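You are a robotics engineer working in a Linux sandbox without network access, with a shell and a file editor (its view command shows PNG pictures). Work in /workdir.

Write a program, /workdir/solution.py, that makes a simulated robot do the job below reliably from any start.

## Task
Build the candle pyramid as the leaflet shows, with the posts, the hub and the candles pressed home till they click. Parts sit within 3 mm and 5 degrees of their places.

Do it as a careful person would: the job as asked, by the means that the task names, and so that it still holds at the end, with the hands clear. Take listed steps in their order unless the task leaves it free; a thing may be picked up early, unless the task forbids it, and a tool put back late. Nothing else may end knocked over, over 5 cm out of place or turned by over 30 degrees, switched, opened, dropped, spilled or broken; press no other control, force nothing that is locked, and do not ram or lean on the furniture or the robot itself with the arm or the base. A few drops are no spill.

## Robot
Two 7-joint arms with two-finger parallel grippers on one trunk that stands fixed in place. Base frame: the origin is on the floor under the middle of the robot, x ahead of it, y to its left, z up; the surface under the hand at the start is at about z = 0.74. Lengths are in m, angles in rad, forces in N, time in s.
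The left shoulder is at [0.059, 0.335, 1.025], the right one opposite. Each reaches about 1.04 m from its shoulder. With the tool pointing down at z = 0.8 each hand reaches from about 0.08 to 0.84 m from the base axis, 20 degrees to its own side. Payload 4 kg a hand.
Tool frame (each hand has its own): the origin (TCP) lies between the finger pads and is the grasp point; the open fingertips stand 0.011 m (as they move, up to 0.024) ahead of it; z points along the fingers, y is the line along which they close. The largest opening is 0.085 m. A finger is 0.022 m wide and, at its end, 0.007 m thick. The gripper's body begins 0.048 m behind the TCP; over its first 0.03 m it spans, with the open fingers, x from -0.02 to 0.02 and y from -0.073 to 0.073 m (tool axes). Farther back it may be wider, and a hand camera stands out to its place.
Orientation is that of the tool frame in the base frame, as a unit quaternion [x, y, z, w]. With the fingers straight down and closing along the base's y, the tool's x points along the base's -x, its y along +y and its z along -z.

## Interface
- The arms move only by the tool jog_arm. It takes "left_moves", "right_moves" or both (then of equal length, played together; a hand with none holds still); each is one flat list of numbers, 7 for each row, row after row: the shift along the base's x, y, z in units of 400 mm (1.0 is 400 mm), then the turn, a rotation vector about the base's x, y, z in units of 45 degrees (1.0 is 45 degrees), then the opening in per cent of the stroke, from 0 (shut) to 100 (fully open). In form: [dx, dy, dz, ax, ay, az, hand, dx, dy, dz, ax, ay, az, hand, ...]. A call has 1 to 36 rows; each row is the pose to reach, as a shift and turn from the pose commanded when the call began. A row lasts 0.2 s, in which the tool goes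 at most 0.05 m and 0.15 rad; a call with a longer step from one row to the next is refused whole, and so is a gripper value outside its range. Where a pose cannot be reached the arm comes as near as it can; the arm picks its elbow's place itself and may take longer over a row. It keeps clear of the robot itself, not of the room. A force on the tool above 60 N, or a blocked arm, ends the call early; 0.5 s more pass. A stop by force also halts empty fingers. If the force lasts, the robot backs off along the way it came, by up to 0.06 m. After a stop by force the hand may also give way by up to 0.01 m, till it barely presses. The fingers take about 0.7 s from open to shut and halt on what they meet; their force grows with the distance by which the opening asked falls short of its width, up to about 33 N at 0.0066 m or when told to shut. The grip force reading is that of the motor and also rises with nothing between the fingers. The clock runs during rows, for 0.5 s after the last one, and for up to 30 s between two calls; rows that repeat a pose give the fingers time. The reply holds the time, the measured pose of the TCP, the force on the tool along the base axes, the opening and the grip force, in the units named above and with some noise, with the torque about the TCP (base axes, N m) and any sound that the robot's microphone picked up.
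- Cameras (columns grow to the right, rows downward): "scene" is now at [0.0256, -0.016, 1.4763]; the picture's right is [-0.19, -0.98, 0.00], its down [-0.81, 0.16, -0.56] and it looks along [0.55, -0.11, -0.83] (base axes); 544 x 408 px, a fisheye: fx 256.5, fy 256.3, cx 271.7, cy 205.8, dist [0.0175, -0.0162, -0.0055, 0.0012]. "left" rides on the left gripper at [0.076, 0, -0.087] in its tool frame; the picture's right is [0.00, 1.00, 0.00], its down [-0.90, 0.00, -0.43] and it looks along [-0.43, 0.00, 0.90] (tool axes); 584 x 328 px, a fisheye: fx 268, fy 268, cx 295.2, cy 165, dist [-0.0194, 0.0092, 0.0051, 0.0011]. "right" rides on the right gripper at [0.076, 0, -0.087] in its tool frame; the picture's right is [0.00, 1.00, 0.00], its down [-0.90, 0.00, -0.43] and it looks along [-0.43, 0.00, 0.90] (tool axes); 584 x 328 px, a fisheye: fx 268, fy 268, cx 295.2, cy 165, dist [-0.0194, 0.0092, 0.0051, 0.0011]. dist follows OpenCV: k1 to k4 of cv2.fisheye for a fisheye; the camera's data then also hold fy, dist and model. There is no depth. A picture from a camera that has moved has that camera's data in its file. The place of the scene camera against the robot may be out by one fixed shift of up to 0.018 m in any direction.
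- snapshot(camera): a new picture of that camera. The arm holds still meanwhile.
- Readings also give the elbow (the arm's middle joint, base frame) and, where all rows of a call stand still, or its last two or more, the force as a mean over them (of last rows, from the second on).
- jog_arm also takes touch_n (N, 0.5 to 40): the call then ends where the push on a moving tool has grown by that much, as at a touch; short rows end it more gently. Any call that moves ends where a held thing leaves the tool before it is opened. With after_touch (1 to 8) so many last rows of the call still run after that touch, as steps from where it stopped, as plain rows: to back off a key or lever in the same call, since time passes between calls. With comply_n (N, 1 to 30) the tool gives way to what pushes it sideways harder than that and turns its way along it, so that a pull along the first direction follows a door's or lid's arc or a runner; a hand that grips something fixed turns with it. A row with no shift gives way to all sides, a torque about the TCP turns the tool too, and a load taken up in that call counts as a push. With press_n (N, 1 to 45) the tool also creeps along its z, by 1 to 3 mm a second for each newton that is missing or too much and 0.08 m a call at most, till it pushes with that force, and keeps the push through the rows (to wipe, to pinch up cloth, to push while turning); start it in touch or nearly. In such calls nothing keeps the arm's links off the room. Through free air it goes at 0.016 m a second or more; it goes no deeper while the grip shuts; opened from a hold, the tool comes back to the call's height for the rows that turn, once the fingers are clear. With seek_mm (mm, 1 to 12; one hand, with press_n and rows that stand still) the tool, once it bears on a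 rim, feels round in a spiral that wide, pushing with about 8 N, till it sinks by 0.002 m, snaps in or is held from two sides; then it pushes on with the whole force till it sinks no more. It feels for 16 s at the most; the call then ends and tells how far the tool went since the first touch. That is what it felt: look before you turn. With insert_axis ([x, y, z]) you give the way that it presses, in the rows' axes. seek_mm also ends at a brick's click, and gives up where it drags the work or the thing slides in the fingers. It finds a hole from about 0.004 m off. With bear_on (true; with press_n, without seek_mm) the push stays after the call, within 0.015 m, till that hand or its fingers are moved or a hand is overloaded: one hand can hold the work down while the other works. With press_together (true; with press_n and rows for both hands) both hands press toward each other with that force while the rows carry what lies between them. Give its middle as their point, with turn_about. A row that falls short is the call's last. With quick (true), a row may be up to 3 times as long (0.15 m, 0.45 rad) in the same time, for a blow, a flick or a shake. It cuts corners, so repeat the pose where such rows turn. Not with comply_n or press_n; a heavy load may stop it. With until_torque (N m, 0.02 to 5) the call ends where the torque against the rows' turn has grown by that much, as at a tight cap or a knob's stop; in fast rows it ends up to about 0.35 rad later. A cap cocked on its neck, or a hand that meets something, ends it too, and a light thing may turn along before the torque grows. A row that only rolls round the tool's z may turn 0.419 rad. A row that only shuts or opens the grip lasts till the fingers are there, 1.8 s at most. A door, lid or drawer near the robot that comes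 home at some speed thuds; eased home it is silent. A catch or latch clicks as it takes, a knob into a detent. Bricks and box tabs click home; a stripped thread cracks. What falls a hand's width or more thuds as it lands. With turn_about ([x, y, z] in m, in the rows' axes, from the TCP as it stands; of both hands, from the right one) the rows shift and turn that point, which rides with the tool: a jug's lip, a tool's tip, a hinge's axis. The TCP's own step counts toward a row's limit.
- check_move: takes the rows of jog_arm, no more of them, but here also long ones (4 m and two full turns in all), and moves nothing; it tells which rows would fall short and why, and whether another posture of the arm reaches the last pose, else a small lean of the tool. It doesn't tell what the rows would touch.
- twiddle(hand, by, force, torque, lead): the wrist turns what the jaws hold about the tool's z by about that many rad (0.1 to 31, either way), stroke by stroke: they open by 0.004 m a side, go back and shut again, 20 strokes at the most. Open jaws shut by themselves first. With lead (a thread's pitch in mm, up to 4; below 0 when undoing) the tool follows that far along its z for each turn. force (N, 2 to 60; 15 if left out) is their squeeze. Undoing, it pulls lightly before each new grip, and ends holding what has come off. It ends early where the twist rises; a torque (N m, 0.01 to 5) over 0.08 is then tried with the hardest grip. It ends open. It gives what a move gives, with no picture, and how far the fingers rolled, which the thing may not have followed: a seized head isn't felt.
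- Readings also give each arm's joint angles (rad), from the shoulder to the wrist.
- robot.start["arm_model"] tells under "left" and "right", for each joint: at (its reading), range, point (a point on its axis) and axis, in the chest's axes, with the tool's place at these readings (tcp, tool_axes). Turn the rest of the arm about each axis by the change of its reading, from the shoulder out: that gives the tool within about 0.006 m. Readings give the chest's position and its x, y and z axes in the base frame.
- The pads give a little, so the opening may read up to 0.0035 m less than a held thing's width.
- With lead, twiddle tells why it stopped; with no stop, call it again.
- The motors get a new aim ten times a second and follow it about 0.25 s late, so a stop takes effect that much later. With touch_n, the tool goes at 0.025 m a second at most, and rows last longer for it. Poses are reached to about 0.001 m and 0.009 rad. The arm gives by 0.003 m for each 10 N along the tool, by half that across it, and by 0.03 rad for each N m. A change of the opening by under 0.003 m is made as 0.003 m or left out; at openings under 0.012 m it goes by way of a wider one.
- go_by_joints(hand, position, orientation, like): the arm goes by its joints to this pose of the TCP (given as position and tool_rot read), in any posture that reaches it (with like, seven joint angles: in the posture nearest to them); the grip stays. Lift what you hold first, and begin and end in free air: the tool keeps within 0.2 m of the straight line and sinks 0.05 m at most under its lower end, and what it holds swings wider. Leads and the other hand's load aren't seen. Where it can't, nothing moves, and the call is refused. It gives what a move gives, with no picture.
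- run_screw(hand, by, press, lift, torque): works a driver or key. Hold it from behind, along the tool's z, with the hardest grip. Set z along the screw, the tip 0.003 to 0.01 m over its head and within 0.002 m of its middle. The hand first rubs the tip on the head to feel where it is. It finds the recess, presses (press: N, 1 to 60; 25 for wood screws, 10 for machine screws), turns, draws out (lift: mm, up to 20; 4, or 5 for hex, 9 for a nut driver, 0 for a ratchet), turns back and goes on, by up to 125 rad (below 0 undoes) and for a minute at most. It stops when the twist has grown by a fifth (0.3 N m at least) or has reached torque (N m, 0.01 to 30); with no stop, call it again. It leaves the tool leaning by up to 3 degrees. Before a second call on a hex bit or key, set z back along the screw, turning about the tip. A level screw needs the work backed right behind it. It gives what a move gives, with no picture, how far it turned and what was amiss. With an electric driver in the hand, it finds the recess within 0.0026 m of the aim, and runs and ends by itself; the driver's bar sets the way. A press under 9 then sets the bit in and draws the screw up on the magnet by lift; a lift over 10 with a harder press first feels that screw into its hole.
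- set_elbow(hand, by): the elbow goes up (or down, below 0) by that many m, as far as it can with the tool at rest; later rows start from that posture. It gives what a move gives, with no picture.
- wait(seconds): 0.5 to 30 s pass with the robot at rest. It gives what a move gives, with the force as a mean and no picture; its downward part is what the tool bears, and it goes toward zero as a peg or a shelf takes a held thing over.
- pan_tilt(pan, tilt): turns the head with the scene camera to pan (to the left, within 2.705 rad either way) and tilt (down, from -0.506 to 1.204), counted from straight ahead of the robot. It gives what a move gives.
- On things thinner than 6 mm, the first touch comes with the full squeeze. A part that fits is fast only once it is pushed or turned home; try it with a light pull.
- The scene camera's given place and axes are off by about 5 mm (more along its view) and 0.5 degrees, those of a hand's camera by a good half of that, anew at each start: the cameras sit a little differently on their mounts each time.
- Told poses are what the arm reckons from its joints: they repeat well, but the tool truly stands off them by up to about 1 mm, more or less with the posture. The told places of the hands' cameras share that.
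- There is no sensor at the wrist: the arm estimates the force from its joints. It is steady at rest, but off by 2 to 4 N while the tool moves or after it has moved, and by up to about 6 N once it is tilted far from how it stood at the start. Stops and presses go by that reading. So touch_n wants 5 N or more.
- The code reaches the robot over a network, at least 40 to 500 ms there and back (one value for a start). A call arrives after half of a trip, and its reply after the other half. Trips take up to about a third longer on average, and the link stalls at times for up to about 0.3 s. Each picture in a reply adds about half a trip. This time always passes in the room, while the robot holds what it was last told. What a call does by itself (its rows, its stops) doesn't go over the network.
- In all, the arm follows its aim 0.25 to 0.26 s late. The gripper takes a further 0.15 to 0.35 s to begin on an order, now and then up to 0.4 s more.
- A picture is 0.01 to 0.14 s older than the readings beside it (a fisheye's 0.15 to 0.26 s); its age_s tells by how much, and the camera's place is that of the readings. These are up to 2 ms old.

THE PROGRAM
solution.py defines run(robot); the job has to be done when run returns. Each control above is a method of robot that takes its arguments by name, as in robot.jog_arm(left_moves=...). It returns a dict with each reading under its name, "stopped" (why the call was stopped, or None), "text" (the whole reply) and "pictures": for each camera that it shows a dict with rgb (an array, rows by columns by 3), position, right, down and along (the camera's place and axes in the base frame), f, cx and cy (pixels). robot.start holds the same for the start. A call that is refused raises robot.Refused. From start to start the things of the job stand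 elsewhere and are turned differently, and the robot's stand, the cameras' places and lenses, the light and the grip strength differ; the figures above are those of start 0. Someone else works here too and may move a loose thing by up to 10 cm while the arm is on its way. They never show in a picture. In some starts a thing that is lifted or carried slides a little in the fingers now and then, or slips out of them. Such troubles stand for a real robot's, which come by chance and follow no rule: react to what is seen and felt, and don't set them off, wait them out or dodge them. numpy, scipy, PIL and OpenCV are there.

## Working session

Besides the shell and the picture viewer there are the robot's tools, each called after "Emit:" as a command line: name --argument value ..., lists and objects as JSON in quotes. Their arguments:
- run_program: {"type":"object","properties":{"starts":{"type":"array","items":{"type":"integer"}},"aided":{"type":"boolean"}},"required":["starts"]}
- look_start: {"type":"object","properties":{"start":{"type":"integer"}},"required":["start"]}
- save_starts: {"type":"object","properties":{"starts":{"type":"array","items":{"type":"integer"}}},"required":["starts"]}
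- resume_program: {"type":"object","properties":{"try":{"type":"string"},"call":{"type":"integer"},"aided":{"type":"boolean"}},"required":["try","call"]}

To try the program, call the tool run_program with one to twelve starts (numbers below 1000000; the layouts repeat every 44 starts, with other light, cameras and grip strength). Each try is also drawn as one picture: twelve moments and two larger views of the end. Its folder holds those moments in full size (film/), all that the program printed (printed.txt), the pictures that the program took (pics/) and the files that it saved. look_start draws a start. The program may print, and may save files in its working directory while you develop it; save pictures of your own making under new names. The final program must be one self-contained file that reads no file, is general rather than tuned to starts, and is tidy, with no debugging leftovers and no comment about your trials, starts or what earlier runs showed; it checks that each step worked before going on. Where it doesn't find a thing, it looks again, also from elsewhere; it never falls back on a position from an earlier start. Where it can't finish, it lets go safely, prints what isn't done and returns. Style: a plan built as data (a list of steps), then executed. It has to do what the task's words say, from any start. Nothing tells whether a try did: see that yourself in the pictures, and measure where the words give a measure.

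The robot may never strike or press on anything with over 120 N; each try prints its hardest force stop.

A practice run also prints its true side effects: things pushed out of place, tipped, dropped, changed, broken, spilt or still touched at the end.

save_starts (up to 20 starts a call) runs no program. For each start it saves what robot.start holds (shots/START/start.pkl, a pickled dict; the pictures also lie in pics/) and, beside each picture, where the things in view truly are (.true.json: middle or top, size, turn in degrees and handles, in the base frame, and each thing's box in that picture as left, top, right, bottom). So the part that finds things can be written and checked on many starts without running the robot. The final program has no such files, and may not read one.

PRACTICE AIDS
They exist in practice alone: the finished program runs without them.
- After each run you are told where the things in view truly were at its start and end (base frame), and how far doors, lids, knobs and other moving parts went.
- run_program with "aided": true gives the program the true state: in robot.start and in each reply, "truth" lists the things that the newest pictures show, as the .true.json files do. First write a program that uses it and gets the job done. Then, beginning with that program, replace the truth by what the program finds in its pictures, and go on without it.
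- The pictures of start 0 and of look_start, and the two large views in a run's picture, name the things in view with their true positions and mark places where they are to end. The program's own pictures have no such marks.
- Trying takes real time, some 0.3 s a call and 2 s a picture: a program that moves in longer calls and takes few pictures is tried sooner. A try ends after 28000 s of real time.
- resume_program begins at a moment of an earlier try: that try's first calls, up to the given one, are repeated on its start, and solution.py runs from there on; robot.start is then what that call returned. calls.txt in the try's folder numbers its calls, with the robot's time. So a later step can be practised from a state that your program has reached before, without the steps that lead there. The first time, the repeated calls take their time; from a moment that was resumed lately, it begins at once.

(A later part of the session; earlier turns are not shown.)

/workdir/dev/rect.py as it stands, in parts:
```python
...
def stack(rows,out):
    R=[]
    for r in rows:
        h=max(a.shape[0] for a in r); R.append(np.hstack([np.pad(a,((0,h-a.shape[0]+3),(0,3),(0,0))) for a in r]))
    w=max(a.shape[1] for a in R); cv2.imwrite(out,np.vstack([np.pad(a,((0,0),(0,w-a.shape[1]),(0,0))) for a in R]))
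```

View /workdir/v/a.png

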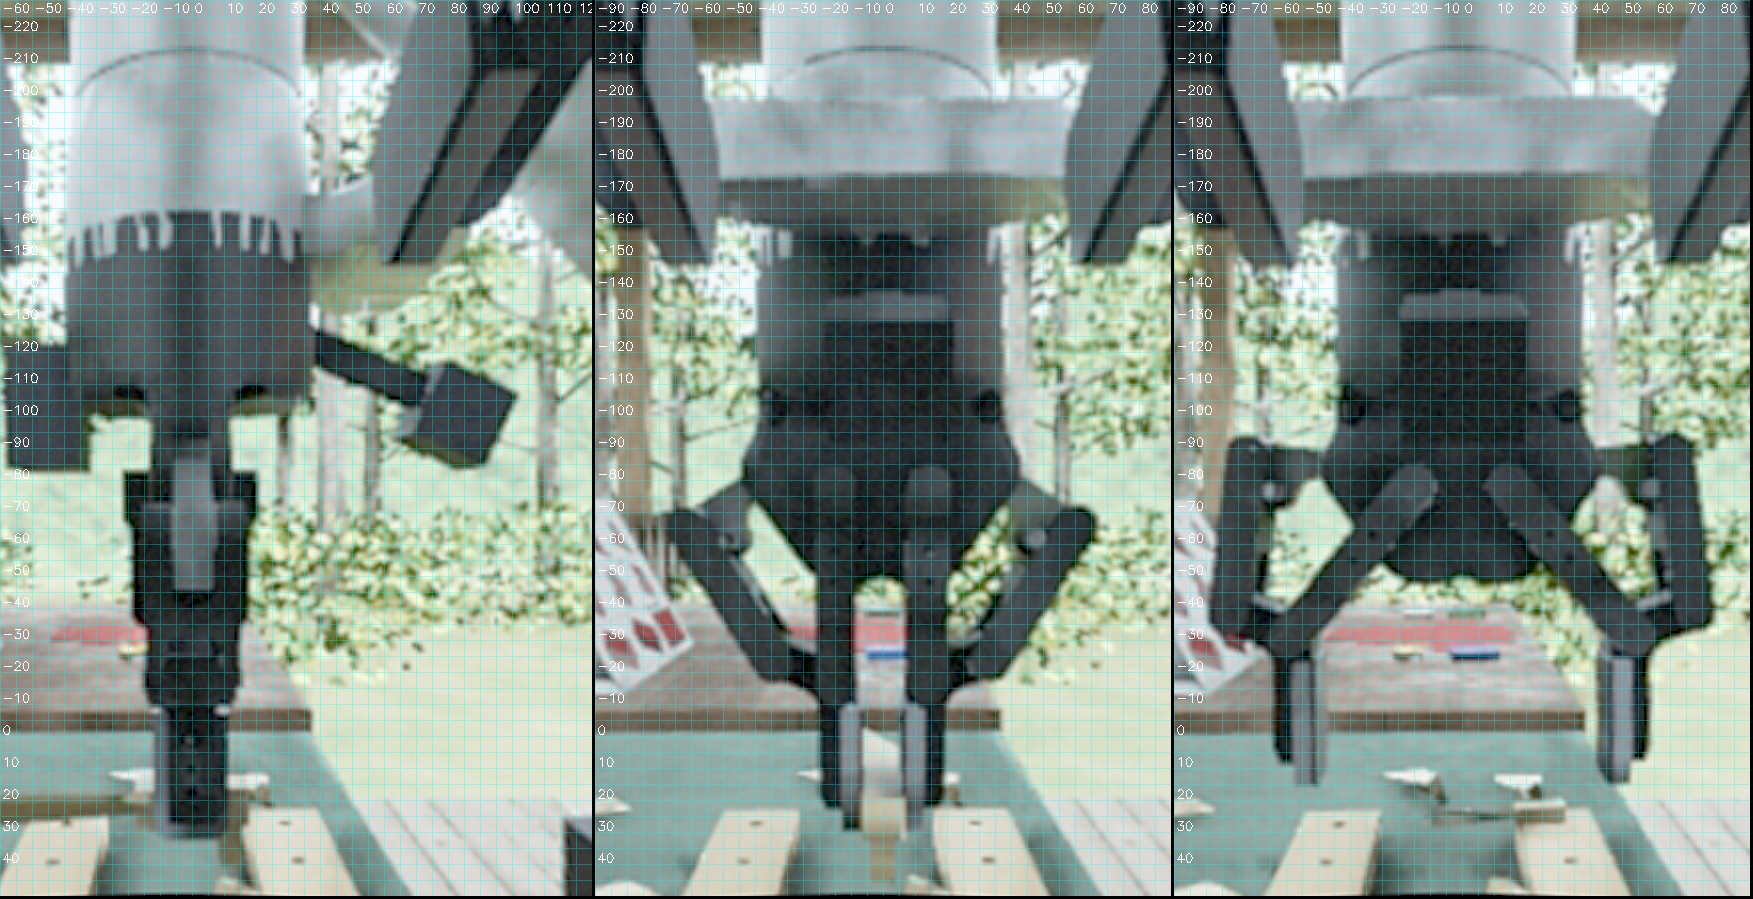

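```bash
mkdir -p /workdir/dev/src; cd /workdir/dev/src; cat > 10_frames.py <<'E'
"""Builds the candle pyramid of the leaflet with two arms and their hand cameras.

Every part is found by its colours, measured by fitting its outline to the
pictures, measured again in the fingers, set or pressed into its place and
then checked.  Lengths are in metres, except where shapes are drawn (mm).
"""
from collections import namedtuple

import cv2
import numpy as np
from scipy.spatial.transform import Rotation

MM = 0.001
DEG = np.pi / 180
UP = np.array([0.0, 0.0, 1.0])
TABLE_Z = 0.74


class Trouble(Exception):
    """A step did not go as it should."""


# ---------------------------------------------------------------- frames

def frame(position=(0, 0, 0), rotvec=(0, 0, 0)):
    pose = np.eye(4)
    pose[:3, :3] = Rotation.from_rotvec(rotvec).as_matrix()
    pose[:3, 3] = position
    return pose


def spin(angle, axis=2):
    """A turn about one of the three axes."""
    return frame(rotvec=np.eye(3)[axis] * angle)


def inverse(pose):
    return np.linalg.inv(pose)


def carry(pose, points):
    return np.asarray(points) @ pose[:3, :3].T + pose[:3, 3]


def shifted(pose, by):
    return frame(by) @ pose


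def placed(pose, position):
    return shifted(pose, np.asarray(position) - pose[:3, 3])


def turn_between(start, end):
    return Rotation.from_matrix(end[:3, :3] @ start[:3, :3].T).as_rotvec()


def gap(one, other):
    """The distance and the angle between two poses."""
    return norm(one[:3, 3] - other[:3, 3]), norm(turn_between(one, other))


def heading(pose):
    return np.arctan2(pose[1, 0], pose[0, 0])


def lean(pose):
    return np.arccos(np.clip(pose[2, 2], -1, 1))


def wrap(angle, period=2 * np.pi):
    return (angle + period / 2) % period - period / 2


def norm(vectors):
    return np.linalg.norm(vectors, axis=-1)


def unit(vectors):
    return vectors / (norm(vectors)[..., None] + 1e-12)


def polar(radius, angle):
    return np.stack([radius * np.cos(angle), radius * np.sin(angle)], -1)


def tool_down(yaw, pitch=0.0):
    """Fingers down.  The camera looks toward yaw; pitch swings the fingertips that way."""
    return spin(yaw) @ spin(np.pi - pitch, 1)


E
cat > 20_shapes.py <<'E'
# ---------------------------------------------------------------- shapes

MAT, PALE, BROWN, BRASS, RED, GREEN, WHITE, BLACK = range(8)


def circle(radius, at=(0, 0), step=2.0):
    count = int(np.clip(2 * np.pi * radius / step, 16, 160))
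    return polar(radius, np.arange(count) * 2 * np.pi / count) + at


def rectangle(x0, x1, y0, y1):
    return np.array([(x0, y0), (x1, y0), (x1, y1), (x0, y1)], float)


def between(a, b, step):
    """Points spread evenly over a line, without its ends."""
    count = max(1, int(round(norm(b - a) / step)))
    return a + (b - a) * ((np.arange(count) + 0.5) / count)[:, None]


def level(points, z):
    return np.column_stack([points, np.broadcast_to(z, len(points))])


class Shape:
    """A rigid thing, drawn in millimetres from turned profiles and prisms."""

    def __init__(self, step=2.0):
        self.step = step
        self.edges = np.zeros((0, 17))   # point, tangent, two face normals, way out, colour, is a hole
        self.flanks = np.zeros((0, 7))   # axis x, y; radius, z; normal r, z; colour
        self.cones = np.zeros((0, 6))    # axis x, y; z0, z1; r0, r1
        self.blocks = []                 # planes of convex blocks
        self.skin = np.zeros((0, 3))     # points for clearance checks

    def _edge(self, points, tangent, one, other, colour, out=None):
        way = unit(one + other) if out is None else out
        columns = (points * MM, tangent, one, other, way, [colour, out is not None])
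        rows = np.hstack([np.broadcast_to(c, (len(points), np.shape(c)[-1])) for c in columns])
        self.edges = np.vstack([self.edges, rows])

    def turned(self, profile, colour, at=(0, 0), under=True):
        """A solid of revolution; profile holds (radius, z) from the foot upward."""
        outline = np.array([(0, profile[0][1])] + list(profile) + [(0, profile[-1][1])], float)
        ways = unit(np.diff(outline, axis=0))
        normals = ways[:, ::-1] * (1, -1)
        for i, (radius, z) in enumerate(outline[1:-1]):
            bend = ways[i, 0] * ways[i + 1, 1] - ways[i, 1] * ways[i + 1, 0]
            if bend > 0.05 and radius > 1 and (under or i):
                ring = circle(radius, step=self.step)
                out = level(unit(ring), 0)
                one, other = (out * n[0] + UP * n[1] for n in normals[i:i + 2])
                self._edge(level(ring + at, z), np.cross(UP, out), one, other, colour)
        for a, b, normal in zip(outline[:-1], outline[1:], normals):
            if b[1] > a[1]:
                self.cones = np.vstack([self.cones, np.array([*at, a[1], b[1], a[0], b[0]]) * MM])
                rows = [[*np.multiply([*at, *p], MM), *normal, colour] for p in between(a, b, self.step)]
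                self.flanks = np.vstack([self.flanks, rows])
            for radius, z in np.vstack([a, between(a, b, 7)]):
                ring = circle(radius, at, 7)[::1 if radius > 12 else 2]
                self.skin = np.vstack([self.skin, level(ring, z) * MM])
        return self

    def ball(self, radius, z, colour, span=70):
        angles = np.linspace(-span, span, 11) * DEG
        return self.turned(polar(radius, angles) + (0, z), colour)

    def prism(self, outline, z0, z1, colour, pose=np.eye(4), foot=None):
        """A convex outline (anticlockwise) raised from z0 to z1; foot is another outline at z0."""
        low = carry(pose, level(outline if foot is None else foot, z0))
        high = carry(pose, level(outline, z1))
        axis = pose[:3, 2]
        sides = unit(np.cross(np.roll(low, -1, 0) - low, high - low))
        for i, side in enumerate(sides):
            j = (i + 1) % len(low)
            for a, b, other in ((low[i], low[j], -axis), (high[i], high[j], axis), (low[j], high[j], sides[j])):
                self._edge(between(a, b, self.step), unit(b - a), side, other, colour)
            for a, b in zip(between(low[i], low[j], 7), between(high[i], high[j], 7)):
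                inward = between(b, high.mean(0), 14)
                self.skin = np.vstack([self.skin, np.vstack([a, between(a, b, 10), b, inward]) * MM])
        normals = np.vstack([sides, -axis, axis])
        through = np.vstack([low, low[0], high[0]]) * MM
        self.blocks.append(level(normals, (normals * through).sum(1)))
        return self

    def hole(self, outline, z, colour=BLACK):
        """The mouth of a hole in a level face."""
        for a, b in zip(outline, np.roll(outline, -1, 0)):
            way = np.append(unit(b - a), 0)
            self._edge(level(between(a, b, 1.5), z), way, UP, UP, colour, np.cross(way, UP))
        return self

    def outline(self, eye):
        """The edges that face the eye: point, tangent, way out, colour, and whether it is a boundary."""
        e = self.edges
        sight = unit(eye - e[:, :3])
        one, other = (sight * e[:, 6:9]).sum(1), (sight * e[:, 9:12]).sum(1)
        front, back = np.maximum(one, other), np.minimum(one, other)
        is_hole = e[:, 16] > 0
        sharp = (e[:, 6:9] * e[:, 9:12]).sum(1) < 0.5
        keep = np.where(is_hole, front > 0.25, (front > 0) & ((back <= 0) | (sharp & (back > 0.2))))
        lift = np.where(is_hole[:, None], e[:, 6:9], e[:, 12:15])
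        parts = [np.column_stack([e[:, :6], e[:, 12:16], is_hole | (back <= 0), lift])[keep]]
        f = self.flanks
        flat = eye[:2] - f[:, :2]
        cosine = (f[:, 2] - f[:, 5] / f[:, 4] * (eye[2] - f[:, 3])) / (norm(flat) + 1e-9)
        keep = np.abs(cosine) < 0.95
        f, flat, cosine = f[keep], flat[keep], cosine[keep]
        for side in (1, -1):
            out = level(polar(1.0, np.arctan2(flat[:, 1], flat[:, 0]) + side * np.arccos(cosine)), 0)
            point = level(f[:, :2], f[:, 3]) + out * f[:, 2:3]
            normal = out * f[:, 4:5] + UP * f[:, 5:6]
            tangent = UP * f[:, 4:5] - out * f[:, 5:6]
            parts.append(np.column_stack([point, tangent, normal, f[:, 6], np.ones(len(f)), normal]))
        return np.vstack(parts)

    def hides(self, points, eye):
        """Which of the points this shape hides from the eye (both in its own frame)."""
        hidden = np.zeros(len(points), bool)
        ray = eye - points
        for planes in self.blocks:
            height = points @ planes[:, :3].T - planes[:, 3]
            rate = ray @ planes[:, :3].T
            t = -height / np.where(np.abs(rate) < 1e-9, 1e-9, rate)
            enter = np.where(rate < 0, t, 0).max(1).clip(0)
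            hidden |= enter < np.where(rate >= 0, t, 1).min(1).clip(None, 1)
        if len(self.cones):
            x, y, z0, z1, r0, r1 = self.cones.T
            rise = np.where(np.abs(ray[:, 2:]) < 1e-9, 1e-9, ray[:, 2:])
            ta, tb = (z0 - points[:, 2:]) / rise, (z1 - points[:, 2:]) / rise
            first, last = np.minimum(ta, tb).clip(0), np.maximum(ta, tb).clip(None, 1)
            slope = (r1 - r0) / (z1 - z0)
            px, py, pr = points[:, :1] - x, points[:, 1:2] - y, r0 + slope * (points[:, 2:] - z0)
            a = ray[:, :1] ** 2 + ray[:, 1:2] ** 2 - (slope * rise) ** 2
            b = px * ray[:, :1] + py * ray[:, 1:2] - pr * slope * rise
            c = px ** 2 + py ** 2 - pr ** 2
            nearest = np.clip(-b / np.maximum(a, 1e-12), first, last)
            inside = np.min([(a * t + 2 * b) * t + c for t in (first, last, nearest)], 0) < 0
            hidden |= (inside & (first < last)).any(1)
        return hidden


E
cat > 25_parts.py <<'E'
# ---------------------------------------------------------------- the kit

POST_SEATS = [(68, 0), (-68, 0)]
CUP_SEATS = polar(78, np.array([55, 125, 235, 305]) * DEG)
RING_SEATS = polar(30, np.array([0, 120, 240]) * DEG)
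VANE_RADIUS = 27.5
BASE_TOP = 23.5
RACK_TOP = 20


def base_shape():
    shape = Shape(4).turned([(100, 0), (100, 21.5), (98, BASE_TOP)], BROWN)
    shape.step = 2
    shape.hole(circle(3.9), BASE_TOP)
    for at in POST_SEATS:
        shape.hole(circle(5.2, at), BASE_TOP)
    for at in CUP_SEATS:
        shape.turned([(15, BASE_TOP), (15, 25), (11, 25), (11, 38)], BRASS, at, under=False)
        shape.hole(circle(7.4, at), 38)
    return shape


def spindle_shape():
    shape = Shape().turned([(1.5, 0), (3.5, 3), (3.5, 16)], BRASS)
    shape.turned([(47, 16), (47, 22)], PALE)
    shape.turned([(6.5, 22), (6.5, 118), (4.5, 123)], PALE, under=False)
    shape.turned([(4, 123), (4, 188), (2.5, 189), (2.5, 200), (1, 203)], BRASS, under=False)
    for at in RING_SEATS:
        shape.turned([(14.5, 22), (14.5, 30)], PALE, at, under=False).hole(circle(11, at), 30, PALE)
    return shape


def snowman_shape():
    shape = Shape().turned([(8, 0), (10, 2), (10, 8)], PALE)
    shape.ball(11.5, 16.5, WHITE).ball(9, 33.5, WHITE).ball(6.7, 47, WHITE, 55)
    shape.turned([(6.5, 40), (6.5, 43)], RED)
    return shape.turned([(8, 52.5), (8, 54), (5, 54), (5, 63)], BLACK)


def tree_shape():
    shape = Shape().turned([(8, 0), (10, 2), (10, 8)], PALE)
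    tiers = [(12, 8), (6, 21.5), (10, 21.5), (5, 35), (8, 35), (4, 48), (6, 48), (0.5, 60)]
    return shape.turned(tiers, GREEN)


def post_shape():
    return Shape().turned([(3.5, 0), (5, 1.5), (5, 13), (10, 13), (10, 30), (7, 36), (9.5, 52), (7, 125),
                           (10, 130), (10, 149), (4, 149), (4, 160), (1.5, 165)], PALE)


def beam_shape():
    shape = Shape(3).prism(rectangle(-85, 85, -13, 13), 0, 12, BROWN)
    for at in POST_SEATS + [(0, 0)]:
        shape.hole(circle(4.4, at), 12)
    return shape


def candle_shape():
    return Shape().turned([(5.3, 0), (7, 2), (7, 66), (1.5, 74)], RED)


def hub_shape():
    shape = Shape().turned([(38, 0), (38, 20)], BROWN)
    shape.turned([(8, 20), (8, 31), (5, 35), (1, 36)], BRASS, under=False)
    mouth = level(rectangle(VANE_RADIUS - 3.5, VANE_RADIUS + 3.5, -3.5, 3.5), 0)
    for k in range(6):
        shape.hole(carry(spin(k * 60 * DEG), mouth)[:, :2], 20)
    return shape


def vane_shape(back=5., front=29., wide=6., high=12., peg=3.2, deep=13., start=25., end=89., w0=8.5, w1=19., thick=1.2, pitch=35., mid=6., cut=6.):
    """Its origin is where the peg leaves the root block; the blade points along x."""
    shape = Shape(1.5).prism(rectangle(-back, front, -wide, wide), 0, high, PALE)
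    square = rectangle(-peg, peg, -peg, peg)
    shape.prism(square, 1.5 - deep, 0, PALE).prism(square, -deep, 1.5 - deep, PALE, foot=square * 0.7)
    half = [(start, w0), (end - cut, w1), (end - 0.55 * cut, w1 - 0.2 * cut), (end - 0.15 * cut, w1 - 0.6 * cut), (end, w1 - 1.1 * cut)]
    blade = np.array([(x, -y) for x, y in half] + half[::-1])
    return shape.prism(blade, -thick, thick, PALE, frame((0, 0, mid), (pitch * DEG, 0, 0)))


E
cat > 30_view.py <<'E'
# ---------------------------------------------------------------- pictures

class View:
    """One picture of a fisheye camera, with the hand that took it."""

    def __init__(self, picture, hand=None, fingers=None):
        axes = np.column_stack([picture["right"], picture["down"], picture["along"]])
        self.told = frame(picture["position"], Rotation.from_matrix(axes).as_rotvec())
        self.hand, self.fingers = hand, fingers
        self.focal = np.array([picture["f"], picture["fy"]])
        self.centre = np.array([picture["cx"], picture["cy"]])
        self.dist = np.array(picture["dist"])
        self.rgb = cv2.GaussianBlur(picture["rgb"].astype(np.float32), (0, 0), 0.6)
        self.size = np.array(self.rgb.shape[1::-1])
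        self.colours = colour_chances(self.rgb)

    @property
    def pose(self):
        return self.told @ self.hand.mount_error

    def project(self, points):
        local = carry(inverse(self.pose), points)
        radius = np.hypot(local[..., 0], local[..., 1]) + 1e-12
        angle = np.minimum(np.arctan2(radius, local[..., 2]), 1.4)
        bent = angle * np.polyval([*self.dist[::-1], 1], angle * angle)
        return local[..., :2] * (bent / radius)[..., None] * self.focal + self.centre

    def covers(self, pixels, margin=3):
        inside = ((pixels > margin) & (pixels < self.size - 1 - margin)).all(-1)
        return inside & (norm((pixels - self.centre) / self.focal) < 1.02)

    @staticmethod
    def sample(image, pixels):
        grid = pixels.astype(np.float32).reshape(-1, pixels.shape[-2], 2)
        values = cv2.remap(image, grid, None, cv2.INTER_LINEAR, borderMode=cv2.BORDER_REPLICATE)
        return values.reshape(pixels.shape[:-1] + image.shape[2:])

    def chance(self, colour, pixels):
        return self.sample(self.colours[colour], pixels) / np.float32(255)


E
cat > 40_fit.py <<'E'
# ---------------------------------------------------------------- fitting outlines to pictures

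class Body:
    """A thing with a shape and a pose."""

    def __init__(self, name, shape, pose):
        self.name, self.shape, self.pose = name, shape, pose
        self.support = 0.0      # the share of its outline that the last fit found
        self.contrast = 0.0     # how well that outline parts its colour from other colours
        self.seen = 0           # how many points of its outline were in sight
        self.spread = None      # the last fit's covariance, about its origin, in base axes

    def points(self):
        return carry(self.pose, self.shape.skin)


def visible_outline(body, view, others):
    """The outline of a body as far as a view shows it."""
    eye = view.pose[:3, 3]
    rows = body.shape.outline(carry(inverse(body.pose), eye))
    rotation = body.pose[:3, :3].T
    points, tangents, outs = carry(body.pose, rows[:, :3]), rows[:, 3:6] @ rotation, rows[:, 6:9] @ rotation
    pixels = view.project(points)
    probes = points + rows[:, 11:14] @ rotation * 0.4 * MM
    keep = view.covers(pixels) & (norm(np.cross(tangents, unit(eye - points))) > 0.3)
    for other in [body, view.fingers] + [b for b in others if b is not body]:
        if keep.any() and other is not None and may_hide(other, probes[keep], eye):
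            back = inverse(other.pose)
            keep[keep] = ~other.shape.hides(carry(back, probes[keep]), carry(back, eye))
    points, pixels = points[keep], pixels[keep]
    along = view.project(points + tangents[keep] * 0.1 * MM) - pixels
    normals = unit(along[:, ::-1] * (1, -1))
    outward = view.project(points + outs[keep] * 0.1 * MM) - pixels
    normals *= np.where((outward * normals).sum(1) < 0, -1, 1)[:, None]
    return points, pixels, normals, rows[keep, 9].astype(int), rows[keep, 10] > 0


def may_hide(body, points, eye):
    """Whether any line from the eye to a point comes near the body."""
    skin = body.shape.skin
    low, high = skin.min(0), skin.max(0)
    middle = carry(body.pose, (low + high) / 2) - eye
    rays = points - eye
    t = np.clip(rays @ middle / (rays * rays).sum(1), 0, 1)
    return (norm(rays * t[:, None] - middle) < norm(high - low) / 2 + 2 * MM).any()


def edge_candidates(view, pixels, normals, colours, boundary, reach):
    """For each outline point the three likeliest edges along its normal: offsets, merits, colour steps."""
    offsets = np.arange(-reach - 2.5, reach + 2.6, 0.5)
    lines = pixels[:, None] + normals[:, None] * offsets[:, None]
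    side = normals[:, None, ::-1] * (0.8, -0.8)
    rgb = (view.sample(view.rgb, lines + side) + view.sample(view.rgb, lines - side)) / 2
    step = norm(rgb[:, 6:-2] - rgb[:, 2:-6])
    own = np.zeros(lines.shape[:2], np.float32)
    for colour in np.unique(colours):
        own[colours == colour] = view.chance(colour, lines[colours == colour])
    inner, outer = own[:, :-8], own[:, 8:]
    match = np.where(boundary[:, None], inner * (1 - 0.7 * outer), 0.3 * inner * outer)
    merit = step / (step + 25) * (0.12 + 0.88 * match)
    left, middle, right = step[:, :-2], step[:, 1:-1], step[:, 2:]
    merit = np.where((middle > left) & (middle >= right) & (middle > 7), merit[:, 1:-1], 0)
    exact = offsets[5:-5] + 0.25 * (left - right) / np.minimum(left - 2 * middle + right, -1e-6)
    best = np.argsort(-merit, 1)[:, :3]
    return [np.take_along_axis(a, best, 1) for a in (exact, merit, (inner - outer)[:, 1:-1])]


def pixel_rates(view, points, pixels, normals):
    """How far outline points move along their normals in the picture as they move in space."""
    moved = view.project(points[:, None] + np.eye(3) * 0.1 * MM) - pixels[:, None]
    return (moved * normals[:, None]).sum(2) / (0.1 * MM)


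def motion_rates(rates, points, about):
    """The same for a shift and a turn in the frame about."""
    axes = about[:3, :3]
    return np.hstack([rates @ axes, np.cross(points - about[:3, 3], rates) @ axes])


def fit(freedoms, views, others=(), reaches=(8, 4, 2), mount=None):
    """Moves bodies till their outlines lie on the pictures' edges.

    freedoms maps each body to (a frame, six standard deviations of its shift
    and turn in that frame).  With mount (six deviations) the camera's place
    on the hand is fitted as well.
    """
    bodies = list(freedoms)
    scene = bodies + [b for b in others if b not in freedoms]
    starts = [b.pose for b in bodies]
    hand = views[0].hand
    mount_start = hand.mount_error
    scale = np.concatenate([freedoms[b][1] for b in bodies] + ([] if mount is None else [mount]))
    state = np.zeros(len(scale))
    for reach in reaches:
        blocks = []
        for i, body in enumerate(bodies):
            for view in views:
                points, pixels, normals, colours, boundary = visible_outline(body, view, scene)
                if len(points) < 3:
                    continue
                rates = pixel_rates(view, points, pixels, normals)
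                rows = np.zeros((len(points), len(scale)))
                rows[:, 6 * i:6 * i + 6] = motion_rates(rates, points, freedoms[body][0])
                if mount is not None:
                    rows[:, -6:] = -motion_rates(rates, points, view.pose)
                found = edge_candidates(view, pixels, normals, colours, boundary, reach)
                blocks.append((rows * scale, *found, boundary, np.full(len(points), i)))
        if not blocks:
            for body in bodies:
                body.support = body.contrast = body.seen = 0
            return
        rows, offsets, merits, steps, boundary, owner = (np.concatenate(c) for c in zip(*blocks))
        change = np.zeros(len(scale))
        for width in np.geomspace(max(reach / 2, 0.7), max(reach / 6, 0.5), 6):
            misses = offsets - (rows @ change)[:, None]
            likely = merits * np.exp(-0.5 * (misses / width) ** 2)
            total = likely.sum(1) + 1e-9
            weights = total / (total + 0.15) / max(width, 1.0) ** 2
            normal = rows.T @ (rows * weights[:, None]) + np.eye(len(scale))
            pull = rows.T @ (weights * (likely * misses).sum(1) / total) - state - change
            change += np.linalg.solve(normal, pull)
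        state += change
        for i, body in enumerate(bodies):
            about, move = freedoms[body][0], (state * scale)[6 * i:6 * i + 6]
            body.pose = about @ frame(move[:3], move[3:]) @ inverse(about) @ starts[i]
        if mount is not None:
            hand.mount_error = mount_start @ frame((state * scale)[-6:-3], (state * scale)[-3:])
    near = np.exp(-0.5 * ((offsets - (rows @ change)[:, None]) / 0.8) ** 2) * (merits > 0)
    covariance = np.linalg.inv(normal) * np.outer(scale, scale)
    for i, body in enumerate(bodies):
        mine = (owner == i) & boundary
        body.seen = int(mine.sum())
        body.support = near.max(1)[mine].sum() / max(body.seen, 1)
        body.contrast = (near * steps.clip(0)).max(1)[mine].sum() / max(body.seen, 1)
        body.spread = covariance[6 * i:6 * i + 6, 6 * i:6 * i + 6]


def resting(body, shift=5 * MM, turn=5 * DEG, rise=1 * MM, tilt=0.2 * DEG):
    """The freedom of a thing that stands on something level."""
    return frame(body.pose[:3, 3]), np.array([shift, shift, rise, tilt, tilt, turn])


E
cd ..; cat > lib.py <<'E'
import glob,pickle,sys,time,json,os
_src=''.join(open(f).read() for f in sorted(glob.glob(os.path.dirname(os.path.abspath(__file__))+'/src/*.py')))
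open('/tmp/_sol.py','w').write(_src)
exec(compile(_src,'/tmp/_sol.py','exec'))
np.set_printoptions(suppress=True,linewidth=200,precision=2)
if 'colour_chances' not in globals():
    def colour_chances(rgb): return np.full((8,)+rgb.shape[:2],200,np.uint8)
class FakeHand:
    def __init__(s,e=np.zeros(6)): s.mount_error=frame(e[:3],e[3:])
def draw(view,bodies,others=(),scale=4,pad=14,box=None):
    out=[visible_outline(b,view,list(bodies)+list(others)) for b in bodies]
    px=np.vstack([o[1] for o in out]); bd=np.concatenate([o[4] for o in out])
    if box is None:
        if not len(px): return np.zeros((10,10,3),np.uint8)
        lo=np.maximum(px.min(0)-pad,0).astype(int); hi=np.minimum(px.max(0)+pad,view.size).astype(int)
    else: lo,hi=np.array(box[:2]),np.array(box[2:])
    im=cv2.resize((255*(view.rgb[lo[1]:hi[1],lo[0]:hi[0],::-1]/255)**0.8).astype(np.uint8),None,fx=scale,fy=scale,interpolation=cv2.INTER_CUBIC)
    for p,b in zip((px-lo+0.5)*scale-0.5,bd): cv2.circle(im,tuple((p*16).round().astype(int)),14 if scale>2 else 8,(255,0,255) if b else (255,255,0),-1,cv2.LINE_AA,4)
    return im
def sheet(ims,out,width=1700):
    rows=[[]]
    for a in ims:
        if sum(b.shape[1]+3 for b in rows[-1])+a.shape[1]>width and rows[-1]: rows.append([])
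        rows[-1].append(a)
    R=[]
    for r in rows:
        h=max(a.shape[0] for a in r); R.append(np.hstack([np.pad(a,((0,h-a.shape[0]+3),(0,3),(0,0))) for a in r]))
    w=max(a.shape[1] for a in R); cv2.imwrite(out,np.vstack([np.pad(a,((0,0),(0,w-a.shape[1]),(0,0))) for a in R]))
def shapefit(make,params,free,groups,rounds=5,reach=3):
    """groups: list of (body, views, freedom fn). Gauss-Newton on shape parameters and poses."""
    from scipy.spatial import cKDTree
    params=dict(params)
    for it in range(rounds):
        sh=make(**params); alts=[make(**{**params,k:params[k]+0.3}) for k in free]
        n=len(free)+6*len(groups); H=np.zeros((n,n)); g=np.zeros(n); H[:len(free),:len(free)]+=np.eye(len(free))*0.3
        for gi,(b,views,fr) in enumerate(groups):
            b.shape=sh; fit({b:fr(b)},views,reaches=(reach,2)); about,sig=fr(b); o=len(free)+6*gi
            H[o:o+6,o:o+6]+=np.diag(1/sig**2)
            for v in views:
                P,px,nm,col,bd=visible_outline(b,v,[])
                if len(P)<3: continue
                J=np.zeros((len(P),n)); J[:,o:o+6]=motion_rates(pixel_rates(v,P,px,nm),P,about); ok=np.ones(len(P),bool)
                for k,a in enumerate(alts):
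                    P2,px2,nm2,_,_=visible_outline(Body('',a,b.pose),v,[])
                    d,j=cKDTree(np.c_[P2,nm2*0.002]).query(np.c_[P,nm*0.002]); ok&=d<0.0018
                    J[:,k]=((px2[j]-px)*(nm+nm2[j])/2).sum(1)/0.3
                off,mer,_=edge_candidates(v,px,nm,col,bd,reach)
                wd=max(0.7,reach/2*0.7**it); lk=mer*np.exp(-0.5*(off/wd)**2); t=lk.sum(1)+1e-9; w=t/(t+0.15)*ok; r=(lk*off).sum(1)/t
                H+=J.T@(J*w[:,None]); g+=J.T@(w*r)
        d=np.linalg.solve(H,g)
        for k,x in zip(free,d): params[k]+=float(np.clip(x*1.3,-1.5,1.5))
    sd=np.sqrt(np.diag(np.linalg.inv(H)))
    print(', '.join(f'{k}={params[k]:.2f}({s:.2f})' for k,s in zip(free,sd)),'support',[round(g[0].support,2) for g in groups])
    for b,views,fr in groups: b.shape=make(**params); fit({b:fr(b)},views,reaches=(2,2))
    return params
E
cat > t7.py <<'E'
from lib import *
import inspect
H=FakeHand(np.load('calR.npy'))
L=pickle.load(open('../runs/006_start0/log.pkl','rb')); V=[View(p,H) for p in L[:21]]
b=Body('base',base_shape(),frame((0.5976,-0.1129,0.74),(0,0,97.5*DEG)))
t=time.time(); fit({b:resting(b)},V[:10],reaches=(4,2,2),mount=np.array([3*MM]*3+[.3*DEG]*3)); print(time.time()-t,b.support,b.pose[:3,3]*1000,heading(b.pose)/DEG,H.mount_error[:3,3]*1000,turn_between(np.eye(4),H.mount_error)*1000)
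ims=[draw(V[i],[b],scale=2.5) for i in (1,3)]
sh=vane_shape(); best=[]
for pitch in (35,-35):
  for roll in (30,-30):
    P=spin(-131*DEG)@spin(10*DEG,1)@spin(roll*DEG,0); P=placed(P,np.array([0.618,-0.307,0.747])-P[:3,:3]@np.array([42,0,2])*MM)
    v=Body('vane',vane_shape(pitch=pitch),P); fr=lambda v:(frame(carry(v.pose,(0.03,0,0))),np.array([5*MM]*3+[8*DEG]*3))
    fit({v:fr(v)},V[10:17],reaches=(10,6,3,2)); print(pitch,roll,v.support); best.append((v.support,pitch,v))
_,pitch,v=max(best,key=lambda x:x[0])
par={k:p.default for k,p in inspect.signature(vane_shape).parameters.items()}; par['pitch']=pitch
w=Body('vane',sh,frame((0.381,-0.40,0.762)))
par=shapefit(vane_shape,par,list(par),[(v,V[10:17],fr),(w,V[17:21],fr)],rounds=10,reach=5)
for x in (v,w): print(x.pose[:3,3]*1000,Rotation.from_matrix(x.pose[:3,:3]).as_euler('ZYX',degrees=True),lean(x.pose)/DEG,x.points()[:,2].min())
sheet(ims+[draw(V[i],[v]) for i in (10,12,13,15)]+[draw(V[i],[w]) for i in (17,)],'../v/a.png')
E
python3 t7.py
```

```text
0.13752388954162598 0.5546813676370571 [ 597.67 -113.19  739.44] 97.59632924810873 [-2.83 -3.28 -2.6 ] [-4.7  -1.22  2.17]
35 30 0.26091617340903384
35 -30 0.5310635990622533
-35 30 0.45173370676349206
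-35 -30 0.37874113969503875
back=5.75(0.10), front=28.78(0.11), wide=6.14(0.04), high=11.78(0.09), peg=3.67(0.07), deep=13.26(0.16), start=25.22(0.18), end=90.52(0.12), w0=9.45(0.07), w1=21.27(0.05), thick=0.04(0.04), pitch=31.53(0.24), mid=6.80(0.10), cut=7.59(0.19) support [np.float64(0.67), np.float64(0.63)]
[ 643.81 -275.19  752.03] [-131.26   10.68  -31.65] 33.229251926462624 0.7396107156840548
[ 381.96 -399.53  761.7 ] [-0.52  1.61 -0.47] 1.6773120917784863 0.7483769197007922
```

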